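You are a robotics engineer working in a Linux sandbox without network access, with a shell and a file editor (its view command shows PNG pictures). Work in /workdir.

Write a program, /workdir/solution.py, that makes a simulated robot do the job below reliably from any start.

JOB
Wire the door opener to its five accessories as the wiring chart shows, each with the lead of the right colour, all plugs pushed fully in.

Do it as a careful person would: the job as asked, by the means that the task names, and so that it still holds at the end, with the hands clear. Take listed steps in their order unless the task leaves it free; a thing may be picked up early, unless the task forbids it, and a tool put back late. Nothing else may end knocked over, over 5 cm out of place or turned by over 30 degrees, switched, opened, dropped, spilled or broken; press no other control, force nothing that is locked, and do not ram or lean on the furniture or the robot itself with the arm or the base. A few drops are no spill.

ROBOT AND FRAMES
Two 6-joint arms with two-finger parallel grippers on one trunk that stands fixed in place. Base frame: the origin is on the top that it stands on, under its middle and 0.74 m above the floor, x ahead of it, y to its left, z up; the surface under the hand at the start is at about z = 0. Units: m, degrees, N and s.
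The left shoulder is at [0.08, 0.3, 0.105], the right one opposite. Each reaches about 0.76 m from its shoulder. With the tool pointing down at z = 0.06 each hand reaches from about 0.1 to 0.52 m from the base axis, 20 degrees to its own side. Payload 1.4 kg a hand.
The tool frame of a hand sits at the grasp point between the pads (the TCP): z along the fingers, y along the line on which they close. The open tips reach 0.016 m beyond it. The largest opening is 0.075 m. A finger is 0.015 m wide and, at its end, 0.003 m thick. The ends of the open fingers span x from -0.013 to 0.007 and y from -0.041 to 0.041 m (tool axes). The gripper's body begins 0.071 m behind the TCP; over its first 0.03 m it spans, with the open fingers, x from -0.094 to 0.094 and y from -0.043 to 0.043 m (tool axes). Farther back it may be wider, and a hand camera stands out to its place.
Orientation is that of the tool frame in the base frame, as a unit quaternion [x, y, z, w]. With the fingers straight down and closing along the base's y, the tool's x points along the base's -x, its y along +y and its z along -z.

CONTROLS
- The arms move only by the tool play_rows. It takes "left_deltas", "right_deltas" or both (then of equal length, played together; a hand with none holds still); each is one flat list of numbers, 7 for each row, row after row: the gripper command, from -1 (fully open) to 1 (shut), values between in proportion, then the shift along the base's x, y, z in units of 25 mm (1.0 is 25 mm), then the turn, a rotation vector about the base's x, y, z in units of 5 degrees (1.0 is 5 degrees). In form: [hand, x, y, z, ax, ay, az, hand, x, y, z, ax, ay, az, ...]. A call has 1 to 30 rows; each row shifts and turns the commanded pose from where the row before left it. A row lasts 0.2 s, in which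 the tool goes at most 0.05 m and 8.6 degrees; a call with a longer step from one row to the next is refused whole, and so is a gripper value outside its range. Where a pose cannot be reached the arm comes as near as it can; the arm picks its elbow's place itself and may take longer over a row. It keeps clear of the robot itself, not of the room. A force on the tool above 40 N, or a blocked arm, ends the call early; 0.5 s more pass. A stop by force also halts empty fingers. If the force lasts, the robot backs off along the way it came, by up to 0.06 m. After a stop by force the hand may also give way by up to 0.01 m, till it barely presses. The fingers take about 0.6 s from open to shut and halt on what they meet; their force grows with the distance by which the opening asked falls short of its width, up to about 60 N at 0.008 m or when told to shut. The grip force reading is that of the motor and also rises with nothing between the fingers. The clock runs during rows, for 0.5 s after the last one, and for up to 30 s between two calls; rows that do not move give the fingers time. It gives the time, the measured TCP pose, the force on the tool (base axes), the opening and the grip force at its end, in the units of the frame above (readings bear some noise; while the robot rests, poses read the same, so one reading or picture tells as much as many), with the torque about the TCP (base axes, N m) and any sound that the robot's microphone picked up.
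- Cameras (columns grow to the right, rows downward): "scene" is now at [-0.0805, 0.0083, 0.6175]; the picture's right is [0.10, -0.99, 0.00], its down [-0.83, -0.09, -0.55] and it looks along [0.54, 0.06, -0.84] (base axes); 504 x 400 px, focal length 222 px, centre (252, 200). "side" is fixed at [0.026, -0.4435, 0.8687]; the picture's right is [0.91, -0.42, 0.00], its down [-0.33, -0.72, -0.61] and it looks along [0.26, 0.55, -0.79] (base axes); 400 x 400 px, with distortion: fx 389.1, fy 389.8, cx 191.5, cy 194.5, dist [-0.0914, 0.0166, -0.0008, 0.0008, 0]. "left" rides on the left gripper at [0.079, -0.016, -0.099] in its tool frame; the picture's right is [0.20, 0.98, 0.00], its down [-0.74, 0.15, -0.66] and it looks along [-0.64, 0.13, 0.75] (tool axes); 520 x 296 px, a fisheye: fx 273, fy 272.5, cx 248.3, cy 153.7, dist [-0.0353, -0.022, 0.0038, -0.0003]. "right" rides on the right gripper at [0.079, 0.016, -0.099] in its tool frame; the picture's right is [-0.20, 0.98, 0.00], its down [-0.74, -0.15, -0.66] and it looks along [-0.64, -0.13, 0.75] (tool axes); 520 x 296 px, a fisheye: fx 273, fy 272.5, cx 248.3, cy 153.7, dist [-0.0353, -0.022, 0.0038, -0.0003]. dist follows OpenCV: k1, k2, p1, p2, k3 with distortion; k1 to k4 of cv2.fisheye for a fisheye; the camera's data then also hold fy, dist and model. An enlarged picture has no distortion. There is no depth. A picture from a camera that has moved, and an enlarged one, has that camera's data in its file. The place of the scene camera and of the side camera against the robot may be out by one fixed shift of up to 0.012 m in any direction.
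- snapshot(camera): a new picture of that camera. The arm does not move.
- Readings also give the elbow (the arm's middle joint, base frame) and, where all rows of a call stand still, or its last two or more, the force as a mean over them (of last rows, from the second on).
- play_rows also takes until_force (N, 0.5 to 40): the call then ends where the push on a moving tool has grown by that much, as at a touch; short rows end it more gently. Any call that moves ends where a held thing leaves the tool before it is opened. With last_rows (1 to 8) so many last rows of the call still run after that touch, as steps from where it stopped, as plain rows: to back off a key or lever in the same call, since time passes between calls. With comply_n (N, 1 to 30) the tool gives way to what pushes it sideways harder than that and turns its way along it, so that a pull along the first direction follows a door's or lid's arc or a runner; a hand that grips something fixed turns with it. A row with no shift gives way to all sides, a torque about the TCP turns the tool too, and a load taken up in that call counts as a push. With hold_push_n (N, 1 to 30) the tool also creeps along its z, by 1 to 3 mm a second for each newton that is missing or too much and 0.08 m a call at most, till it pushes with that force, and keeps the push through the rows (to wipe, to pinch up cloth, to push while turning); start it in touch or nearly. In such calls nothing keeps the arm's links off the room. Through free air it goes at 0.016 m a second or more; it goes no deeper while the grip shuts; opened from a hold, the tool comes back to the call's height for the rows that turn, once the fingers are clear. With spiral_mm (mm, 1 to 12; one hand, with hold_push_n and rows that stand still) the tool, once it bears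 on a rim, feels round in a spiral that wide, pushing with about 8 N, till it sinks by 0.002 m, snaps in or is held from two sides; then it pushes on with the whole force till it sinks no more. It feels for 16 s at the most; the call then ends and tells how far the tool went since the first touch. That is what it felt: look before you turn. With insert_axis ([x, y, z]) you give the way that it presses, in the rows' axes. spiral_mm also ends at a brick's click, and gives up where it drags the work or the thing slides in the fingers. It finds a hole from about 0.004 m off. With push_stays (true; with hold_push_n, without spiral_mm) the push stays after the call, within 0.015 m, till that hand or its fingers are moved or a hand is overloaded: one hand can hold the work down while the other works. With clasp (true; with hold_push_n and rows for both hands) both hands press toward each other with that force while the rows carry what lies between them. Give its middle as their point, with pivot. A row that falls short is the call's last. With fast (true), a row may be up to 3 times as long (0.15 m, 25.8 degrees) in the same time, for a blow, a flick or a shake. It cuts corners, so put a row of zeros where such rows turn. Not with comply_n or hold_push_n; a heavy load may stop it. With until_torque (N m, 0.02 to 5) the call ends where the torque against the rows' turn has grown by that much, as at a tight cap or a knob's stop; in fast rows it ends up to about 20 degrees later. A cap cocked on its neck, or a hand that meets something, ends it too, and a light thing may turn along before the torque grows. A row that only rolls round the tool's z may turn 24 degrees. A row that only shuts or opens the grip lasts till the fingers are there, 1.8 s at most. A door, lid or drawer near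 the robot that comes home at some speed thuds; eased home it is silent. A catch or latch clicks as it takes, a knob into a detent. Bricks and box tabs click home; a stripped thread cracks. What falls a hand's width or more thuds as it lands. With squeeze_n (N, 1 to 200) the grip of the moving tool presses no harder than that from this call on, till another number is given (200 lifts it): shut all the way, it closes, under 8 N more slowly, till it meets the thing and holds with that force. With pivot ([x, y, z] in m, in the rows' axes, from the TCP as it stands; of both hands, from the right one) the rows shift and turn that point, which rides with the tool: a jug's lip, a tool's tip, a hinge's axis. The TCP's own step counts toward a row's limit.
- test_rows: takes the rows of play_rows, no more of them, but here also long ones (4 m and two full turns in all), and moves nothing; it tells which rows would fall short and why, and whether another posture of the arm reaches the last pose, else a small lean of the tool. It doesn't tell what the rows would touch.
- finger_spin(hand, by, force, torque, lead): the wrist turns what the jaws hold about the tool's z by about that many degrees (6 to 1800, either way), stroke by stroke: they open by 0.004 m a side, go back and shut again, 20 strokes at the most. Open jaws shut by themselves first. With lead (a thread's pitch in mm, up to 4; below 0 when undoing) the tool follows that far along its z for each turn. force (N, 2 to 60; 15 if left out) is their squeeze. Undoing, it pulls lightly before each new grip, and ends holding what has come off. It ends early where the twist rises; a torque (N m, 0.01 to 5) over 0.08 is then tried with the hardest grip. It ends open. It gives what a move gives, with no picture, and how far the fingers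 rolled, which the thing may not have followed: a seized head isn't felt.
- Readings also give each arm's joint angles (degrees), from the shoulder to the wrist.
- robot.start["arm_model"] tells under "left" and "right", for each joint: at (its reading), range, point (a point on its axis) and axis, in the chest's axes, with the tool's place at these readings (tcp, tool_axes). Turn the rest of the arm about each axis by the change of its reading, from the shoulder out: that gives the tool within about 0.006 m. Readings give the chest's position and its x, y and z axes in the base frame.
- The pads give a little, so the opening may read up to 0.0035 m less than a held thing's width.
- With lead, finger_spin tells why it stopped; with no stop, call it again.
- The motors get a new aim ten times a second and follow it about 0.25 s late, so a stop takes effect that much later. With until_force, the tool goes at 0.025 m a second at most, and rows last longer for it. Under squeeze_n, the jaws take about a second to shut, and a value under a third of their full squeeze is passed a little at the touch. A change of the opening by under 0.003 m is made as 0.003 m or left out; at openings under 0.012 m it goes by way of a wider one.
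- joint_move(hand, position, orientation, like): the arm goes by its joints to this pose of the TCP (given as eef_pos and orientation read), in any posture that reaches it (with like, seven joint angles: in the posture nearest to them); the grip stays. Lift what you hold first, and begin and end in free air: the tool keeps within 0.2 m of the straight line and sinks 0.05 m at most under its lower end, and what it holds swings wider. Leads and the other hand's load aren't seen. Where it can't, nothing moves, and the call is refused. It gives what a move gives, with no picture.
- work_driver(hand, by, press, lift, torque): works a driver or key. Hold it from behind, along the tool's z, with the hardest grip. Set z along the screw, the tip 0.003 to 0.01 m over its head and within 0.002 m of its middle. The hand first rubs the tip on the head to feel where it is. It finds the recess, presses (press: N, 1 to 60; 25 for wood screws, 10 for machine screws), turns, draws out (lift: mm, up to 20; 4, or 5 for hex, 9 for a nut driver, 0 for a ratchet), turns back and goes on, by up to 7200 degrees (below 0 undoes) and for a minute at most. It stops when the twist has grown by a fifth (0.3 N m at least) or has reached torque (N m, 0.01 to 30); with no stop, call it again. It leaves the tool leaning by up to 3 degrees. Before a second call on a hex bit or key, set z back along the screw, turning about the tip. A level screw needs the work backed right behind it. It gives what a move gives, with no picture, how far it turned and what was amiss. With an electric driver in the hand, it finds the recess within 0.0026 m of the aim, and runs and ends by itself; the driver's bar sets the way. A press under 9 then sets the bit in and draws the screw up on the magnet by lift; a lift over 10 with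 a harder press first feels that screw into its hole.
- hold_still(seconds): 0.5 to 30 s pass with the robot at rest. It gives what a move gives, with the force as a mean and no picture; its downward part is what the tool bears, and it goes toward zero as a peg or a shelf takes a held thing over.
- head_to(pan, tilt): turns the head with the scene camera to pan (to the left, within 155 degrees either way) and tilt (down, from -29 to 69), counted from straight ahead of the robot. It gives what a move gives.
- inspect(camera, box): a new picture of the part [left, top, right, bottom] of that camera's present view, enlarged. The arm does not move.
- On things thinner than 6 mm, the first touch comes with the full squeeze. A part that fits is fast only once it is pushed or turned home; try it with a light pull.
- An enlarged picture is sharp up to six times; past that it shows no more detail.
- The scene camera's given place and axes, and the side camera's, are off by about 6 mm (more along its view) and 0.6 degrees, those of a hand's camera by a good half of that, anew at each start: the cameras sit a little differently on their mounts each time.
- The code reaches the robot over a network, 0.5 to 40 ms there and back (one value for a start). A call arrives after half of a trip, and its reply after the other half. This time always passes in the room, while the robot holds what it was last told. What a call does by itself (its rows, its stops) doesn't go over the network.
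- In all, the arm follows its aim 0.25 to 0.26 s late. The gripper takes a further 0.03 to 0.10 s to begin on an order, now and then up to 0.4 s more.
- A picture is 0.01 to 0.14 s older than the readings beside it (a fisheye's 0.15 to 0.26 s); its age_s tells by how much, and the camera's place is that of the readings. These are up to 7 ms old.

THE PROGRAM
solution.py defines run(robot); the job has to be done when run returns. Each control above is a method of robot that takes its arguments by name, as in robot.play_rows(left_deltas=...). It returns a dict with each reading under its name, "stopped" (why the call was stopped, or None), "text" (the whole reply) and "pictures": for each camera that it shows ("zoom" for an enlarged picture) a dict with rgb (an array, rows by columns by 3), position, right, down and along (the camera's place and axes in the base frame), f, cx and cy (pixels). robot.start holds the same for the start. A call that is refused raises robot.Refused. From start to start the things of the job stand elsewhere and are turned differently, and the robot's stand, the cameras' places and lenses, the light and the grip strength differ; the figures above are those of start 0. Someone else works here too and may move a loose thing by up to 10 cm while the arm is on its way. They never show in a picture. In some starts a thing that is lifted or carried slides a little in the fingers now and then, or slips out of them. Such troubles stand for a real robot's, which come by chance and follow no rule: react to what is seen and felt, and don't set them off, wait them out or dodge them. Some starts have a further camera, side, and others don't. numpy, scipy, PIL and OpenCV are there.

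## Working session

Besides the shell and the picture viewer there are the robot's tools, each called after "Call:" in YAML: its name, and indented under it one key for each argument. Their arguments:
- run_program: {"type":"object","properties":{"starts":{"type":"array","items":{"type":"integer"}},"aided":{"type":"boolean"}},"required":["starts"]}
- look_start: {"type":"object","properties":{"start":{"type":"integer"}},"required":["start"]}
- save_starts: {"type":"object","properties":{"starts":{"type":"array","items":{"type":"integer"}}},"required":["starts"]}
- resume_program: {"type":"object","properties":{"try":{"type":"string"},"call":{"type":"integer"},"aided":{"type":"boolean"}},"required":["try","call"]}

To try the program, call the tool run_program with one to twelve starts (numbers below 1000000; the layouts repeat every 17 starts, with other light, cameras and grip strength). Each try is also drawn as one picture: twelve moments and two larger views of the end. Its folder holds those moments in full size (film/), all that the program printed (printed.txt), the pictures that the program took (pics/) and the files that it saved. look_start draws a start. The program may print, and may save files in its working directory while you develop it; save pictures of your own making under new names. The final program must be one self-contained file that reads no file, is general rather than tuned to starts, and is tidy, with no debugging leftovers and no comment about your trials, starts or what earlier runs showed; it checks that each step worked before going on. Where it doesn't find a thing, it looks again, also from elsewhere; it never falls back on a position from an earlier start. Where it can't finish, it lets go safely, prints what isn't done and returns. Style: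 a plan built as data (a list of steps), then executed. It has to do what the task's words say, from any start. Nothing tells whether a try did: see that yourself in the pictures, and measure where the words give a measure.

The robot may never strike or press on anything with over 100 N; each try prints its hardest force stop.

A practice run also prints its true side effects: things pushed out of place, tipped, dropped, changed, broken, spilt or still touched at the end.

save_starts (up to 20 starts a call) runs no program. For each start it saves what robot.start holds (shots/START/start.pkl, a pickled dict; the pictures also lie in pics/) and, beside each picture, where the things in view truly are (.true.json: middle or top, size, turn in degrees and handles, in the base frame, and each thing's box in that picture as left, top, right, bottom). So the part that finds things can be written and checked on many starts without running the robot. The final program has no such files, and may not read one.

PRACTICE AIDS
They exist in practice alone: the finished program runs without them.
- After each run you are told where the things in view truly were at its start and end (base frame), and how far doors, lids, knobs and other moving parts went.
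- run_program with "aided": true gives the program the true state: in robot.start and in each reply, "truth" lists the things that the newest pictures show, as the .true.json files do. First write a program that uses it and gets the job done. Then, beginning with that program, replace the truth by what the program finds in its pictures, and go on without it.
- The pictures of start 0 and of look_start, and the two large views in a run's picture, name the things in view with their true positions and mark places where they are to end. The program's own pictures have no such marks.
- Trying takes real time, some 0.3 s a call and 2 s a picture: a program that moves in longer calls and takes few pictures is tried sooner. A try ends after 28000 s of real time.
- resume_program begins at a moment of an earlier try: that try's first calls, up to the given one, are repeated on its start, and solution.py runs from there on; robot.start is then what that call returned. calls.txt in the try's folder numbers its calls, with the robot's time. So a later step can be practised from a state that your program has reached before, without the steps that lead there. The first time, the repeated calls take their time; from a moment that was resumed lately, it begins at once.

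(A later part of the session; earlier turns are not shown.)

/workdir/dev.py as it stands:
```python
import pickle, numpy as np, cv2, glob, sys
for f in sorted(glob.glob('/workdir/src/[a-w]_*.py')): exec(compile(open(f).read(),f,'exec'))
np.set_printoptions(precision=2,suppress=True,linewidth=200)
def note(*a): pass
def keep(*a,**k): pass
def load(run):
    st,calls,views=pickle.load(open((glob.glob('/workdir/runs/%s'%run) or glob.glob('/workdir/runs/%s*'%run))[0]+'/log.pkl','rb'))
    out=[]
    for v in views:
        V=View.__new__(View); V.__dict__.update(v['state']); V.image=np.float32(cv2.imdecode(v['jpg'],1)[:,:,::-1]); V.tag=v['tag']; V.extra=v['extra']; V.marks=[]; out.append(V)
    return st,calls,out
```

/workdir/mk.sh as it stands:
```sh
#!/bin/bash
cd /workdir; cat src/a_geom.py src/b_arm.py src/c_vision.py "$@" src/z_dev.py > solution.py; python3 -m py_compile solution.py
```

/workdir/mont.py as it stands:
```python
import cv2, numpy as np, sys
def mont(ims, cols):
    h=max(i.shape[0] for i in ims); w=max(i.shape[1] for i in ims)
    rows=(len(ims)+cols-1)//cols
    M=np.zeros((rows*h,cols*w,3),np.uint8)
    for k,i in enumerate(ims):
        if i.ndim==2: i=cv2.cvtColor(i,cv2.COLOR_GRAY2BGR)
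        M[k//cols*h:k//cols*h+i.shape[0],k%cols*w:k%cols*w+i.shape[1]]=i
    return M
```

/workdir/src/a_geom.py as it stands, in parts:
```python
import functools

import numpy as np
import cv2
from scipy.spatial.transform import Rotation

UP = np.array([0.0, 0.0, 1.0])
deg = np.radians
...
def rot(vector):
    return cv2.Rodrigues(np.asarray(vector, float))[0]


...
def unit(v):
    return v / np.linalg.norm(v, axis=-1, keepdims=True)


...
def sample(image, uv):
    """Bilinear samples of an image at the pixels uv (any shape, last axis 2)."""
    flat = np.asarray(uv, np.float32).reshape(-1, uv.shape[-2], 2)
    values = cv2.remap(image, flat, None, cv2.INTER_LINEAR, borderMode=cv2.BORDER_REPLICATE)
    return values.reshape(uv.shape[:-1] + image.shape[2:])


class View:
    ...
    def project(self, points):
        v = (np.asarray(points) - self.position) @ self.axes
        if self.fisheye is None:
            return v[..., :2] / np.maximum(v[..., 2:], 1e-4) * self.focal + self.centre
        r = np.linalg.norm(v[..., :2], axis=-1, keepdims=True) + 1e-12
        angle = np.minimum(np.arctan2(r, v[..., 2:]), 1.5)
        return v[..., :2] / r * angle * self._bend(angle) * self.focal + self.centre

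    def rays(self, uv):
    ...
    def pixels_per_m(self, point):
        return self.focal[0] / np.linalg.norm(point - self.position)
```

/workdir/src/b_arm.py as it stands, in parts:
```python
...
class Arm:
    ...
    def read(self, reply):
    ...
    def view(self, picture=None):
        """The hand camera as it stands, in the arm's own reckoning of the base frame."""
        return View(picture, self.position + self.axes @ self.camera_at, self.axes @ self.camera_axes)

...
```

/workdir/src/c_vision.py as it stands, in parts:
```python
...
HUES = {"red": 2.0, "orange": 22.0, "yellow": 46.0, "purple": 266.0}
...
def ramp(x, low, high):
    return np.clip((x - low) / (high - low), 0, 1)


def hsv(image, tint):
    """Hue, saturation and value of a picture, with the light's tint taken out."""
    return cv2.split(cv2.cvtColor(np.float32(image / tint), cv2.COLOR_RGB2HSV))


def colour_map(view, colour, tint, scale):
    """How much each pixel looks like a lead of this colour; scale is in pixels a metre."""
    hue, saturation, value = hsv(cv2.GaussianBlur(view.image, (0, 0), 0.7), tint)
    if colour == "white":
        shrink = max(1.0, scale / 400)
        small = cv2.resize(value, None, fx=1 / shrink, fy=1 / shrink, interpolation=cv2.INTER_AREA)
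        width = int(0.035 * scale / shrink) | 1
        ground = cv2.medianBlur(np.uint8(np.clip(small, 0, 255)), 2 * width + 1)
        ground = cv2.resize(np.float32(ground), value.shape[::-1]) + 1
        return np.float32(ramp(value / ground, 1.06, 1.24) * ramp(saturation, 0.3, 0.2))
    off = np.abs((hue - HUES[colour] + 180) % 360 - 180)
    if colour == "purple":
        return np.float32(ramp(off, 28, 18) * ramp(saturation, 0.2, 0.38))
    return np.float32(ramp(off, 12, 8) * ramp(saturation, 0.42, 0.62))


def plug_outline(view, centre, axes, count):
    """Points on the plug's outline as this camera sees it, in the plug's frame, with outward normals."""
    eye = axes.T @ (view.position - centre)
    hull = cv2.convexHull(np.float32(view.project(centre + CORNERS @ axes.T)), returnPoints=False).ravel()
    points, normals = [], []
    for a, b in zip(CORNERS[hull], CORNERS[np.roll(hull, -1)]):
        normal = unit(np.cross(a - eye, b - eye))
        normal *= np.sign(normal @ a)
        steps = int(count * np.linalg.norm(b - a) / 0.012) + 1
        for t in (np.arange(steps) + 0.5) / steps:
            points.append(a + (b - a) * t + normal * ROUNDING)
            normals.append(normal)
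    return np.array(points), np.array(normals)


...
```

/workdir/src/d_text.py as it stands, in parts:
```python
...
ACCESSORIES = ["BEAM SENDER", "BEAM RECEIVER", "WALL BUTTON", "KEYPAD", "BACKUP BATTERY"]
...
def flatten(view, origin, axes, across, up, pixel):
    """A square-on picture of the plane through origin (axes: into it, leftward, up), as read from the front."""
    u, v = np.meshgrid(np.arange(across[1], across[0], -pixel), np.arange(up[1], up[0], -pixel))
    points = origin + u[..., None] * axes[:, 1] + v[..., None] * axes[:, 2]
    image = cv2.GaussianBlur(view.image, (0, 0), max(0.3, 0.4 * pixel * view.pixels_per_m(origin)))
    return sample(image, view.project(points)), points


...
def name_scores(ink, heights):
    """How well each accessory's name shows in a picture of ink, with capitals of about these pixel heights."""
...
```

View /workdir/v/a.png

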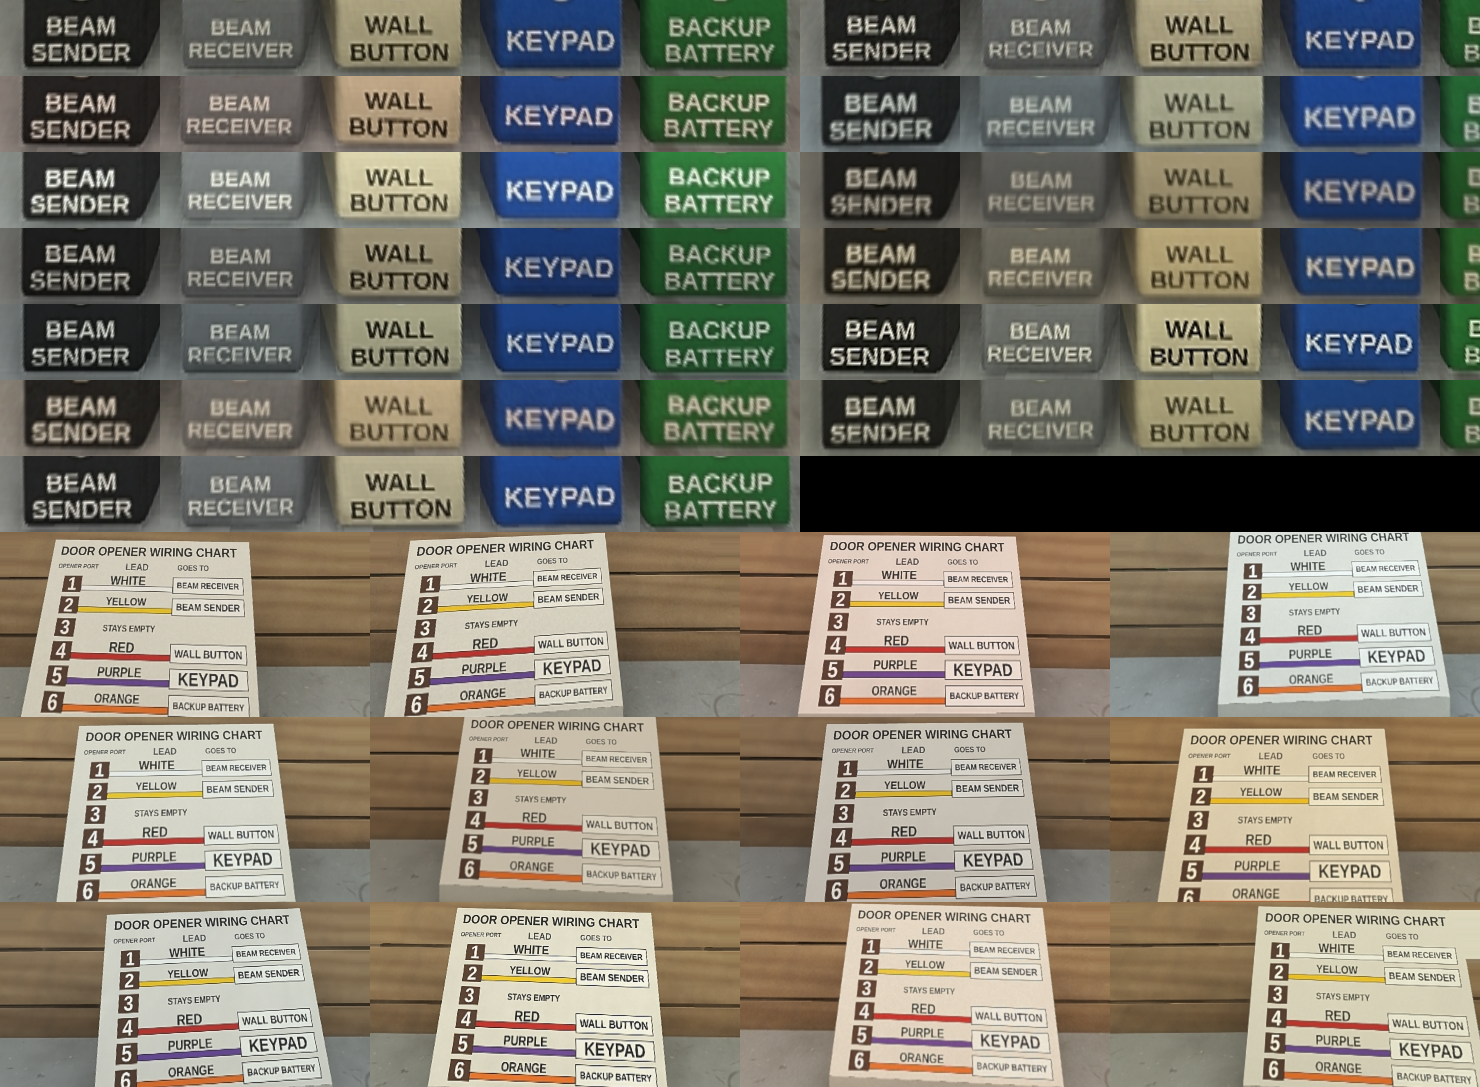

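```bash
cd /workdir && cat >> src/d_text.py <<'E'


def evenly_spaced(points, count, pitches):
    """The best run of `count` points in a line with equal gaps, as indices, or None."""
    best, least = None, 0.15
    for a, b in itertools.combinations(range(len(points)), 2):
        pitch = np.linalg.norm(points[b] - points[a]) / (count - 1)
        if pitches[0] < pitch < pitches[1]:
            off = np.linalg.norm(np.linspace(points[a], points[b], count)[:, None] - points, axis=2)
            if off.min(1).max() / pitch < least:
                best, least = list(off.argmin(1)), off.min(1).max() / pitch
    return best


# ---------------------------------------------------------------- the chart

CHART_AXES = rot([0, deg(17), 0])       # a card that leans back, behind the devices
CHART_FOOT = np.array([0.6, 0.0, 0.0])
PORTS = 6


def chart_numbers(view):
    """Where the chart's port numbers are, from the top down, or None."""
    pixel = 0.002
    flat, points = flatten(view, CHART_FOOT, CHART_AXES, (-0.55, 0.55), (-0.1, 0.45), pixel)
    grey = flat.mean(2)
    paper = cv2.morphologyEx(grey, cv2.MORPH_CLOSE, np.ones((31, 31)))
    dark = cv2.blur(np.float32(grey < 0.62 * paper), (15, 15))
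    depth = cv2.GaussianBlur(dark, (0, 0), 2)
    peaks = (depth > 0.5) & (depth == cv2.dilate(depth, np.ones((17, 17))))
    found = points[peaks]
    run = evenly_spaced(found, PORTS, (0.036, 0.056))
    if run is None or abs(unit(found[run[-1]] - found[run[0]]) @ CHART_AXES[:, 2]) < 0.9:
        return None
    return np.linspace(*sorted(found[[run[0], run[-1]]], key=lambda p: -p[2]), PORTS)


def read_chart(view, numbers, tint):
    """The chart's rows as (port number, lead colour, accessory), or None if they can't be read."""
    pitch = np.linalg.norm(numbers[1] - numbers[0])

    def row(number, skew, across, up):
        axes = CHART_AXES @ rot([skew, 0, 0])
        return flatten(view, number, axes, pitch * np.array(across), pitch * np.array(up), pitch / 48)[0]

    def sharpness(skew):
        return sum(np.diff(row(n, skew, (-7, -1), (-0.5, 0.5)).mean((1, 2))).var() for n in numbers)

    skew = max(deg(np.arange(-20, 20, 0.5)), key=sharpness)
    colours = ["white"] + list(HUES)
    names, bars = [], []
    for number in numbers:
        names.append(name_scores(-row(number, skew, (-7.8, -3.6), (-0.55, 0.55)).mean(2), (12, 26)))
        bar = hsv(row(number, skew, (-3.5, -1), (-0.4, 0.3)), tint)
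        bars.append([0.08] + [hue_likeness(bar, colour).mean() for colour in HUES])
    rows, accessories = linear_sum_assignment(names, maximize=True)
    _, leads = linear_sum_assignment(np.array(bars)[rows], maximize=True)
    view.debug = np.array(names), np.array(bars), skew  #DBG
    if np.array(names)[rows, accessories].min() < 0.65 or np.array(bars)[rows, leads].min() < 0.06:
        return None
    return [(r + 1, colours[c], ACCESSORIES[a]) for r, c, a in zip(rows, leads, accessories)]
E
python3 - <<'E'
s=open('src/a_geom.py').read()
s=s.replace('import functools\n\nimport numpy as np\nimport cv2\n','import functools\nimport itertools\n\nimport cv2\nimport numpy as np\nfrom scipy.optimize import linear_sum_assignment\n')
open('src/a_geom.py','w').write(s)
s=open('src/c_vision.py').read()
a=s.index('def colour_map'); b=s.index('def plug_outline')
s=s[:a]+'''def hue_likeness(planes, colour):
    """How much pixels, given as hue, saturation and value, look like a coloured lead."""
    hue, saturation, _ = planes
    off = np.abs((hue - HUES[colour] + 180) % 360 - 180)
    if colour == "purple":
        return np.float32(ramp(off, 28, 18) * ramp(saturation, 0.2, 0.38))
    return np.float32(ramp(off, 12, 8) * ramp(saturation, 0.42, 0.62))


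def colour_map(view, colour, tint, scale):
    """How much each pixel looks like a lead of this colour; scale is in pixels a metre."""
    planes = hsv(cv2.GaussianBlur(view.image, (0, 0), 0.7), tint)
    if colour != "white":
        return hue_likeness(planes, colour)
    _, saturation, value = planes
    shrink = max(1.0, scale / 400)
    small = cv2.resize(value, None, fx=1 / shrink, fy=1 / shrink, interpolation=cv2.INTER_AREA)
    width = int(0.035 * scale / shrink) | 1
    ground = cv2.medianBlur(np.uint8(np.clip(small, 0, 255)), 2 * width + 1)
    ground = cv2.resize(np.float32(ground), value.shape[::-1]) + 1
    return np.float32(ramp(value / ground, 1.06, 1.24) * ramp(saturation, 0.3, 0.2))


'''+s[b:]
open('src/c_vision.py','w').write(s)
E
cat > an8.py <<'E'
from dev import *
from mont import mont
import time
for run in sorted(glob.glob('runs/01[45]_*')):
    st,calls,V=load(run[5:]); t0=time.process_time()
    whole=V[2]; tint=np.median(sample(whole.image,whole.project(np.array([[x,y,0] for x in np.linspace(0.15,0.38,20) for y in np.linspace(-0.25,0.25,30)]))),0); tint/=tint.mean()
    N0=chart_numbers(whole); N=chart_numbers(V[7])
    if N is None: print(run,'none'); continue
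    r=read_chart(V[7],N,tint); names,bars,skew=V[7].debug
    print(run[9:],N0 is not None,N[0],'%.3f'%np.linalg.norm(N[1]-N[0]),r==[(1,'white','BEAM RECEIVER'),(2,'yellow','BEAM SENDER'),(4,'red','WALL BUTTON'),(5,'purple','KEYPAD'),(6,'orange','BACKUP BATTERY')],names.max(1),np.sort(names,1)[:,-2],bars.max(1),round(np.degrees(skew),1),'%.1f'%(time.process_time()-t0))
E
python3 an8.py
```

```text
start10 True [0.68 0.25 0.25] 0.041 False [0.69 0.71 0.45 0.73 0.71 0.73] [0.63 0.67 0.45 0.73 0.7  0.68] [0.08 0.33 0.08 0.33 0.32 0.36] 1.0 2.4
runs/015_start0 none
start1 True [0.68 0.18 0.26] 0.041 False [0.7  0.7  0.48 0.74 0.71 0.73] [0.63 0.67 0.47 0.74 0.7  0.7 ] [0.08 0.3  0.08 0.33 0.32 0.32] 0.0 2.4
start12 False [0.68 0.1  0.28] 0.040 False [0.7  0.77 0.47 0.74 0.74 0.75] [0.63 0.74 0.43 0.73 0.72 0.72] [0.08 0.31 0.08 0.28 0.29 0.32] -1.5 2.4
start14 False [0.68 0.19 0.25] 0.042 False [0.7  0.73 0.5  0.74 0.72 0.73] [0.63 0.69 0.46 0.74 0.72 0.69] [0.08 0.32 0.08 0.31 0.3  0.34] -1.5 2.4
start2 False [0.68 0.16 0.28] 0.040 False [0.71 0.77 0.48 0.74 0.73 0.77] [0.65 0.74 0.47 0.72 0.71 0.72] [0.08 0.31 0.08 0.29 0.29 0.33] 1.5 2.4
start3 True [0.68 0.17 0.25] 0.042 False [0.68 0.72 0.45 0.73 0.72 0.74] [0.63 0.68 0.45 0.72 0.71 0.69] [0.08 0.33 0.08 0.33 0.33 0.37] -1.0 2.4
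start4 False [0.67 0.2  0.24] 0.043 False [0.71 0.78 0.51 0.75 0.73 0.77] [0.65 0.72 0.48 0.74 0.72 0.72] [0.08 0.35 0.08 0.3  0.28 0.34] 0.0 2.4
start5 True [0.67 0.12 0.24] 0.042 False [0.7  0.72 0.43 0.74 0.7  0.74] [0.62 0.68 0.41 0.72 0.69 0.69] [0.08 0.33 0.08 0.33 0.33 0.36] -3.0 2.3
start6 True [0.68 0.18 0.26] 0.041 False [0.71 0.7  0.49 0.71 0.69 0.73] [0.63 0.66 0.45 0.7  0.68 0.64] [0.08 0.32 0.08 0.34 0.33 0.36] 1.5 2.3
start7 False [0.68 0.12 0.27] 0.040 False [0.73 0.76 0.5  0.75 0.74 0.77] [0.65 0.72 0.49 0.72 0.72 0.71] [0.08 0.25 0.08 0.28 0.29 0.31] 1.5 2.3
start8 True [0.68 0.04 0.26] 0.041 False [0.7  0.76 0.45 0.75 0.73 0.73] [0.63 0.74 0.45 0.73 0.72 0.7 ] [0.08 0.33 0.08 0.31 0.3  0.35] 2.0 2.4
runs/015_start9 none
```

```bash
cd /workdir && cat > an9.py <<'E'
from dev import *
from mont import mont
ims=[];rows=[]
for run in ('015_start0','015_start9','015_start7'):
    st,calls,V=load(run); view=V[7]
    flat, points = flatten(view, CHART_FOOT, CHART_AXES, (-0.4, 0.4), (-0.1, 0.45), 0.002)
    grey = flat.mean(2)
    paper = cv2.morphologyEx(grey, cv2.MORPH_CLOSE, np.ones((31, 31)))
    dark = cv2.blur(np.float32(grey < 0.62 * paper), (15, 15))
    depth = cv2.GaussianBlur(dark, (0, 0), 2)
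    peaks = (depth > 0.5) & (depth == cv2.dilate(depth, np.ones((17, 17))))
    im=np.uint8(flat[:,:,::-1]).copy()
    for y,x in zip(*np.nonzero(peaks)): cv2.circle(im,(x,y),2,(0,0,255),-1)
    ims+=[im,np.uint8(depth*255)]
N=chart_numbers(view); pitch=np.linalg.norm(N[1]-N[0])
rows=[np.uint8(flatten(view,n,CHART_AXES@rot([deg(1.5),0,0]),pitch*np.array([-7.8,-3.6]),pitch*np.array([-.55,.55]),pitch/48)[0][:,:,::-1]) for n in N]
A=mont(ims,4);B=mont(rows,6)
cv2.imwrite('v/a.png',mont([A,B],1)[:A.shape[0]+60])
E
python3 an9.py
```

```text
(no output)
```

View /workdir/v/a.png

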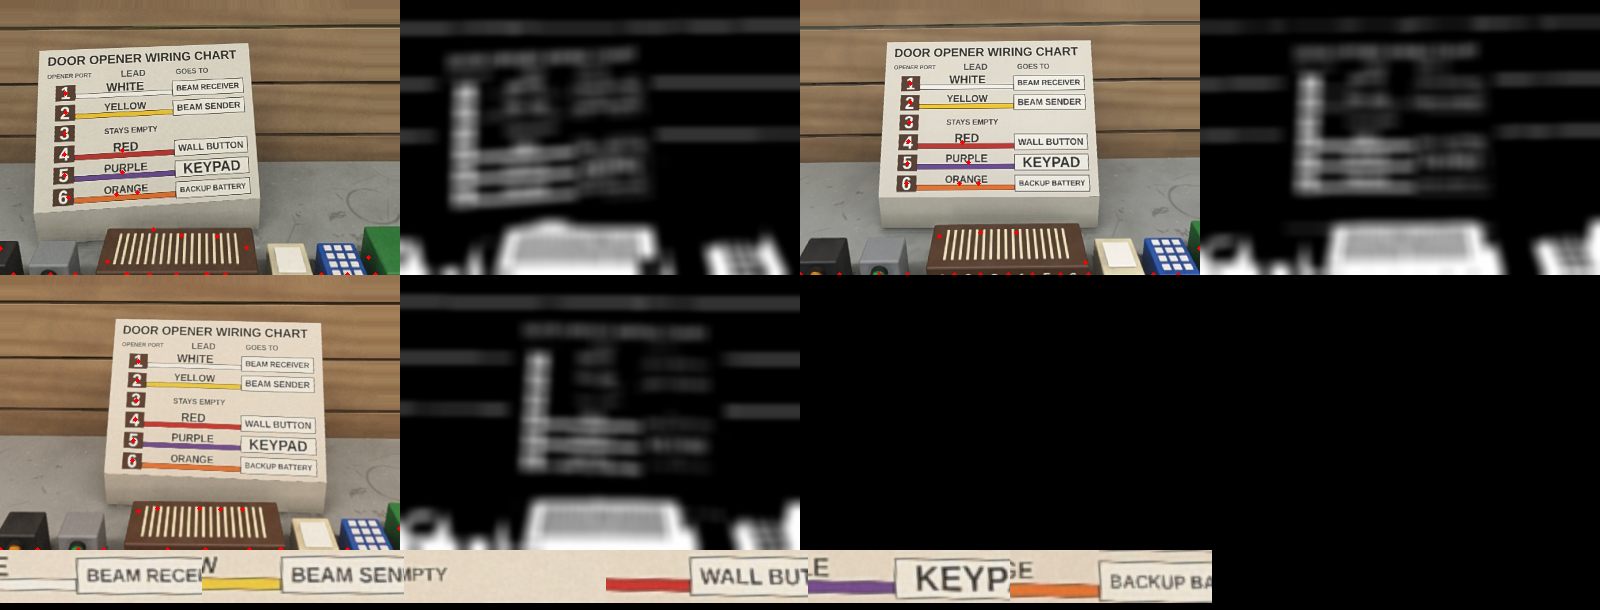

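```bash
cd /workdir && python3 - <<'E'
s=open('src/d_text.py').read()
a=s.index('    dark = cv2.blur('); b=s.index('    run = evenly_spaced(found')
s=s[:a]+'''    dark = cv2.morphologyEx(np.uint8(grey < 0.66 * paper), cv2.MORPH_CLOSE, np.ones((1, 13)))
    _, _, boxes, middles = cv2.connectedComponentsWithStats(cv2.morphologyEx(dark, cv2.MORPH_OPEN, np.ones((11, 11))))
    found = np.array([points[round(v), round(u)] for (u, v), box in zip(middles, boxes) if max(box[2:4]) < 30])
'''+s[b:]
s=s.replace("rot([0, deg(17), 0])","rot([0, deg(27), 0])").replace("CHART_FOOT = np.array([0.6, 0.0, 0.0])","CHART_FOOT = np.array([0.57, 0.0, 0.0])")
s=s.replace("(-7.8, -3.6)","(-9.8, -4.5)").replace("(-3.5, -1)","(-4.2, -1)").replace("(-7, -1)","(-8, -1)").replace("(0.036, 0.056)","(0.032, 0.058)")
open('src/d_text.py','w').write(s)
E
python3 an8.py
```

```text
start10 True [0.69 0.25 0.24] 0.039 True [0.89 0.88 0.46 0.9  0.84 0.88] [0.71 0.61 0.41 0.59 0.59 0.69] [0.08 0.34 0.08 0.33 0.32 0.35] 1.0 2.4
start0 True [0.69 0.28 0.24] 0.040 True [0.88 0.9  0.48 0.89 0.86 0.89] [0.7  0.63 0.46 0.64 0.66 0.68] [0.08 0.34 0.08 0.33 0.32 0.35] -3.0 2.4
start1 True [0.7  0.19 0.25] 0.040 True [0.88 0.9  0.47 0.89 0.87 0.9 ] [0.71 0.62 0.47 0.6  0.56 0.71] [0.08 0.31 0.08 0.32 0.31 0.32] 0.0 2.3
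start12 True [0.71 0.1  0.27] 0.040 True [0.88 0.92 0.52 0.9  0.87 0.9 ] [0.72 0.66 0.44 0.61 0.59 0.7 ] [0.08 0.31 0.08 0.28 0.28 0.31] -1.5 2.5
start14 True [0.69 0.19 0.24] 0.040 True [0.89 0.91 0.5  0.91 0.88 0.89] [0.71 0.66 0.47 0.6  0.57 0.69] [0.08 0.32 0.08 0.3  0.3  0.33] -1.5 2.4
start2 True [0.71 0.17 0.27] 0.039 True [0.91 0.91 0.46 0.9  0.85 0.91] [0.71 0.65 0.46 0.63 0.59 0.74] [0.08 0.32 0.08 0.29 0.28 0.32] 1.5 2.3
start3 True [0.69 0.17 0.24] 0.040 True [0.85 0.9  0.47 0.88 0.84 0.89] [0.68 0.63 0.45 0.59 0.57 0.64] [0.08 0.34 0.08 0.33 0.31 0.35] -1.0 2.3
start4 True [0.69 0.2  0.24] 0.042 True [0.87 0.92 0.52 0.91 0.86 0.92] [0.72 0.66 0.5  0.61 0.58 0.71] [0.08 0.34 0.08 0.3  0.27 0.33] 0.0 2.2
start5 True [0.69 0.13 0.24] 0.040 True [0.88 0.87 0.41 0.9  0.85 0.89] [0.72 0.62 0.41 0.6  0.57 0.68] [0.08 0.33 0.08 0.32 0.32 0.35] -3.0 2.2
start6 True [0.7  0.18 0.25] 0.040 True [0.87 0.9  0.48 0.9  0.82 0.89] [0.7  0.63 0.47 0.58 0.59 0.69] [0.08 0.33 0.08 0.34 0.33 0.34] 1.5 2.2
start7 True [0.7  0.13 0.26] 0.039 True [0.92 0.91 0.51 0.92 0.87 0.91] [0.76 0.66 0.5  0.64 0.6  0.73] [0.08 0.26 0.08 0.28 0.28 0.3 ] 1.5 2.3
start8 True [0.7  0.04 0.25] 0.040 True [0.89 0.9  0.47 0.92 0.88 0.89] [0.72 0.62 0.45 0.64 0.67 0.69] [0.08 0.33 0.08 0.3  0.29 0.34] 2.0 2.2
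start9 True [0.7  0.18 0.26] 0.039 True [0.91 0.9  0.52 0.88 0.81 0.9 ] [0.71 0.64 0.48 0.59 0.57 0.71] [0.08 0.34 0.08 0.33 0.31 0.33] -0.5 2.2
```

```bash
cd /workdir && cat > an10.py <<'E'
from dev import *
from mont import mont
ims=[];O=[]
def tips(view,p,R,gap):
    value=cv2.GaussianBlur(view.image.max(2),(0,0),1.0)
    level=(np.percentile(value,10)+np.percentile(value,60))/2
    dark=cv2.morphologyEx(np.uint8(value<level),cv2.MORPH_OPEN,np.ones((3,3)))
    _,labels=cv2.connectedComponents(dark)
    out=[]
    for s in (-1,1):
        tip=p+R@[0,s*(gap/2+0.001),0.016]; root=view.project(p+R@[0,s*(gap/2+0.003),-0.008]); 
        near=np.argwhere(dark)[:,::-1]; k=near[np.argmin(np.linalg.norm(near-root,axis=1))]
        pix=np.argwhere(labels==labels[k[1],k[0]])[:,::-1]
        along=pix@unit(view.project(tip)-view.project(tip-R[:,2]*0.01))
        out.append(pix[along>along.max()-0.0006*view.pixels_per_m(tip)].mean(0))
    return np.array(out)
for run in sorted(glob.glob('runs/01[45]_*')):
    st,calls,V=load(run[5:])
    for v in V[:2]:
        p,R,gap=v.extra['p'],v.extra['R'],v.extra['gap']
        uv=tips(v,p,R,gap); rays=v.rays(uv)@R; cam=R.T@(v.position-p)
        # two tips differ by (0,w,0)
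        w=gap+0.002
        t=np.linalg.lstsq(np.c_[-rays[0],rays[1]],[0,w,0],rcond=None)[0]
        mid=cam+(rays[0]*t[0]+rays[1]*t[1])/2; res=rays[1]*t[1]-rays[0]*t[0]-[0,w,0]
        O.append(mid); print(run[9:],v.tag,mid*1000,res*1000,gap)
        im=np.uint8(v.image[:,:,::-1]).copy()
        for u in uv:
            cv2.circle(im,tuple(np.int32(u)),2,(0,0,255),-1); x,y=np.int32(u); ims.append(np.pad(im,((50,50),(50,50),(0,0)))[y:y+100,x:x+100])
O=np.array(O)*1000; print(O[::2].mean(0),O[::2].std(0),O[1::2].mean(0),O[1::2].std(0))
cv2.imwrite('v/a.png',mont(ims,16))
E
python3 an10.py
```

```text
start10 tips left [ 3.85  0.69 18.55] [-0.25 -0.   -0.16] 0.04
start10 tips right [ 3.62 -4.61 14.15] [ 0.29 -0.    0.19] 0.04
start0 tips left [ 9.02 -0.58 12.88] [-0.29 -0.   -0.19] 0.0401
start0 tips right [ 8.49 -1.14 11.42] [ 0.33 -0.    0.21] 0.0401
start1 tips left [11.18 -0.38  8.24] [-0.28 -0.   -0.18] 0.04
start1 tips right [11.92  1.23  8.61] [ 0.27 -0.    0.17] 0.04
start12 tips left [ 8.31 -4.16 13.62] [-0.19 -0.   -0.12] 0.04
start12 tips right [ 6.04  3.45 15.54] [-0.19 -0.   -0.12] 0.04
start14 tips left [10.04 -0.8  12.93] [-0.21 -0.   -0.13] 0.0401
start14 tips right [12.63  1.69 11.62] [ 0.16 -0.    0.1 ] 0.0401
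start2 tips left [ 8.31 -4.88  9.04] [-0.06 -0.   -0.04] 0.0399
start2 tips right [ 7.54 -0.56 13.79] [ 0.23 -0.    0.15] 0.0399
start3 tips left [ 29.02   0.75 -13.71] [ 5.34 -0.97  3.38] 0.04
start3 tips right [12.68  0.66 10.54] [ 0.18 -0.    0.11] 0.04
start4 tips left [-0.99 -1.89 16.27] [-0.14 -0.   -0.09] 0.04
start4 tips right [ 7.65  3.26 13.75] [ 0.25 -0.    0.16] 0.04
start5 tips left [ 5.46  3.91 15.24] [-0.27 -0.   -0.17] 0.04
start5 tips right [ 7.06  3.11 11.61] [ 0.16 -0.    0.11] 0.04
start6 tips left [ 4.17  0.04 18.3 ] [-0.14 -0.   -0.09] 0.04
start6 tips right [ 1.74 -1.8  16.11] [ 0.18 -0.    0.12] 0.04
start7 tips left [ 9.8   1.77 12.31] [-0.12 -0.   -0.07] 0.0399
start7 tips right [9.47 0.8  9.35] [ 0.09 -0.    0.06] 0.0399
start8 tips left [ 2.8   0.61 16.57] [ 0.05 -0.    0.03] 0.04
start8 tips right [ 8.87  1.77 11.58] [ 0.34 -0.    0.21] 0.04
start9 tips left [10.73  2.07 11.05] [-0.36 -0.   -0.22] 0.04
start9 tips right [ 5.06 -2.73 18.4 ] [ 0.16 -0.    0.1 ] 0.04
[ 8.59 -0.22 11.64] [6.85 2.31 7.94] [ 7.91  0.39 12.81] [3.21 2.36 2.69]
```

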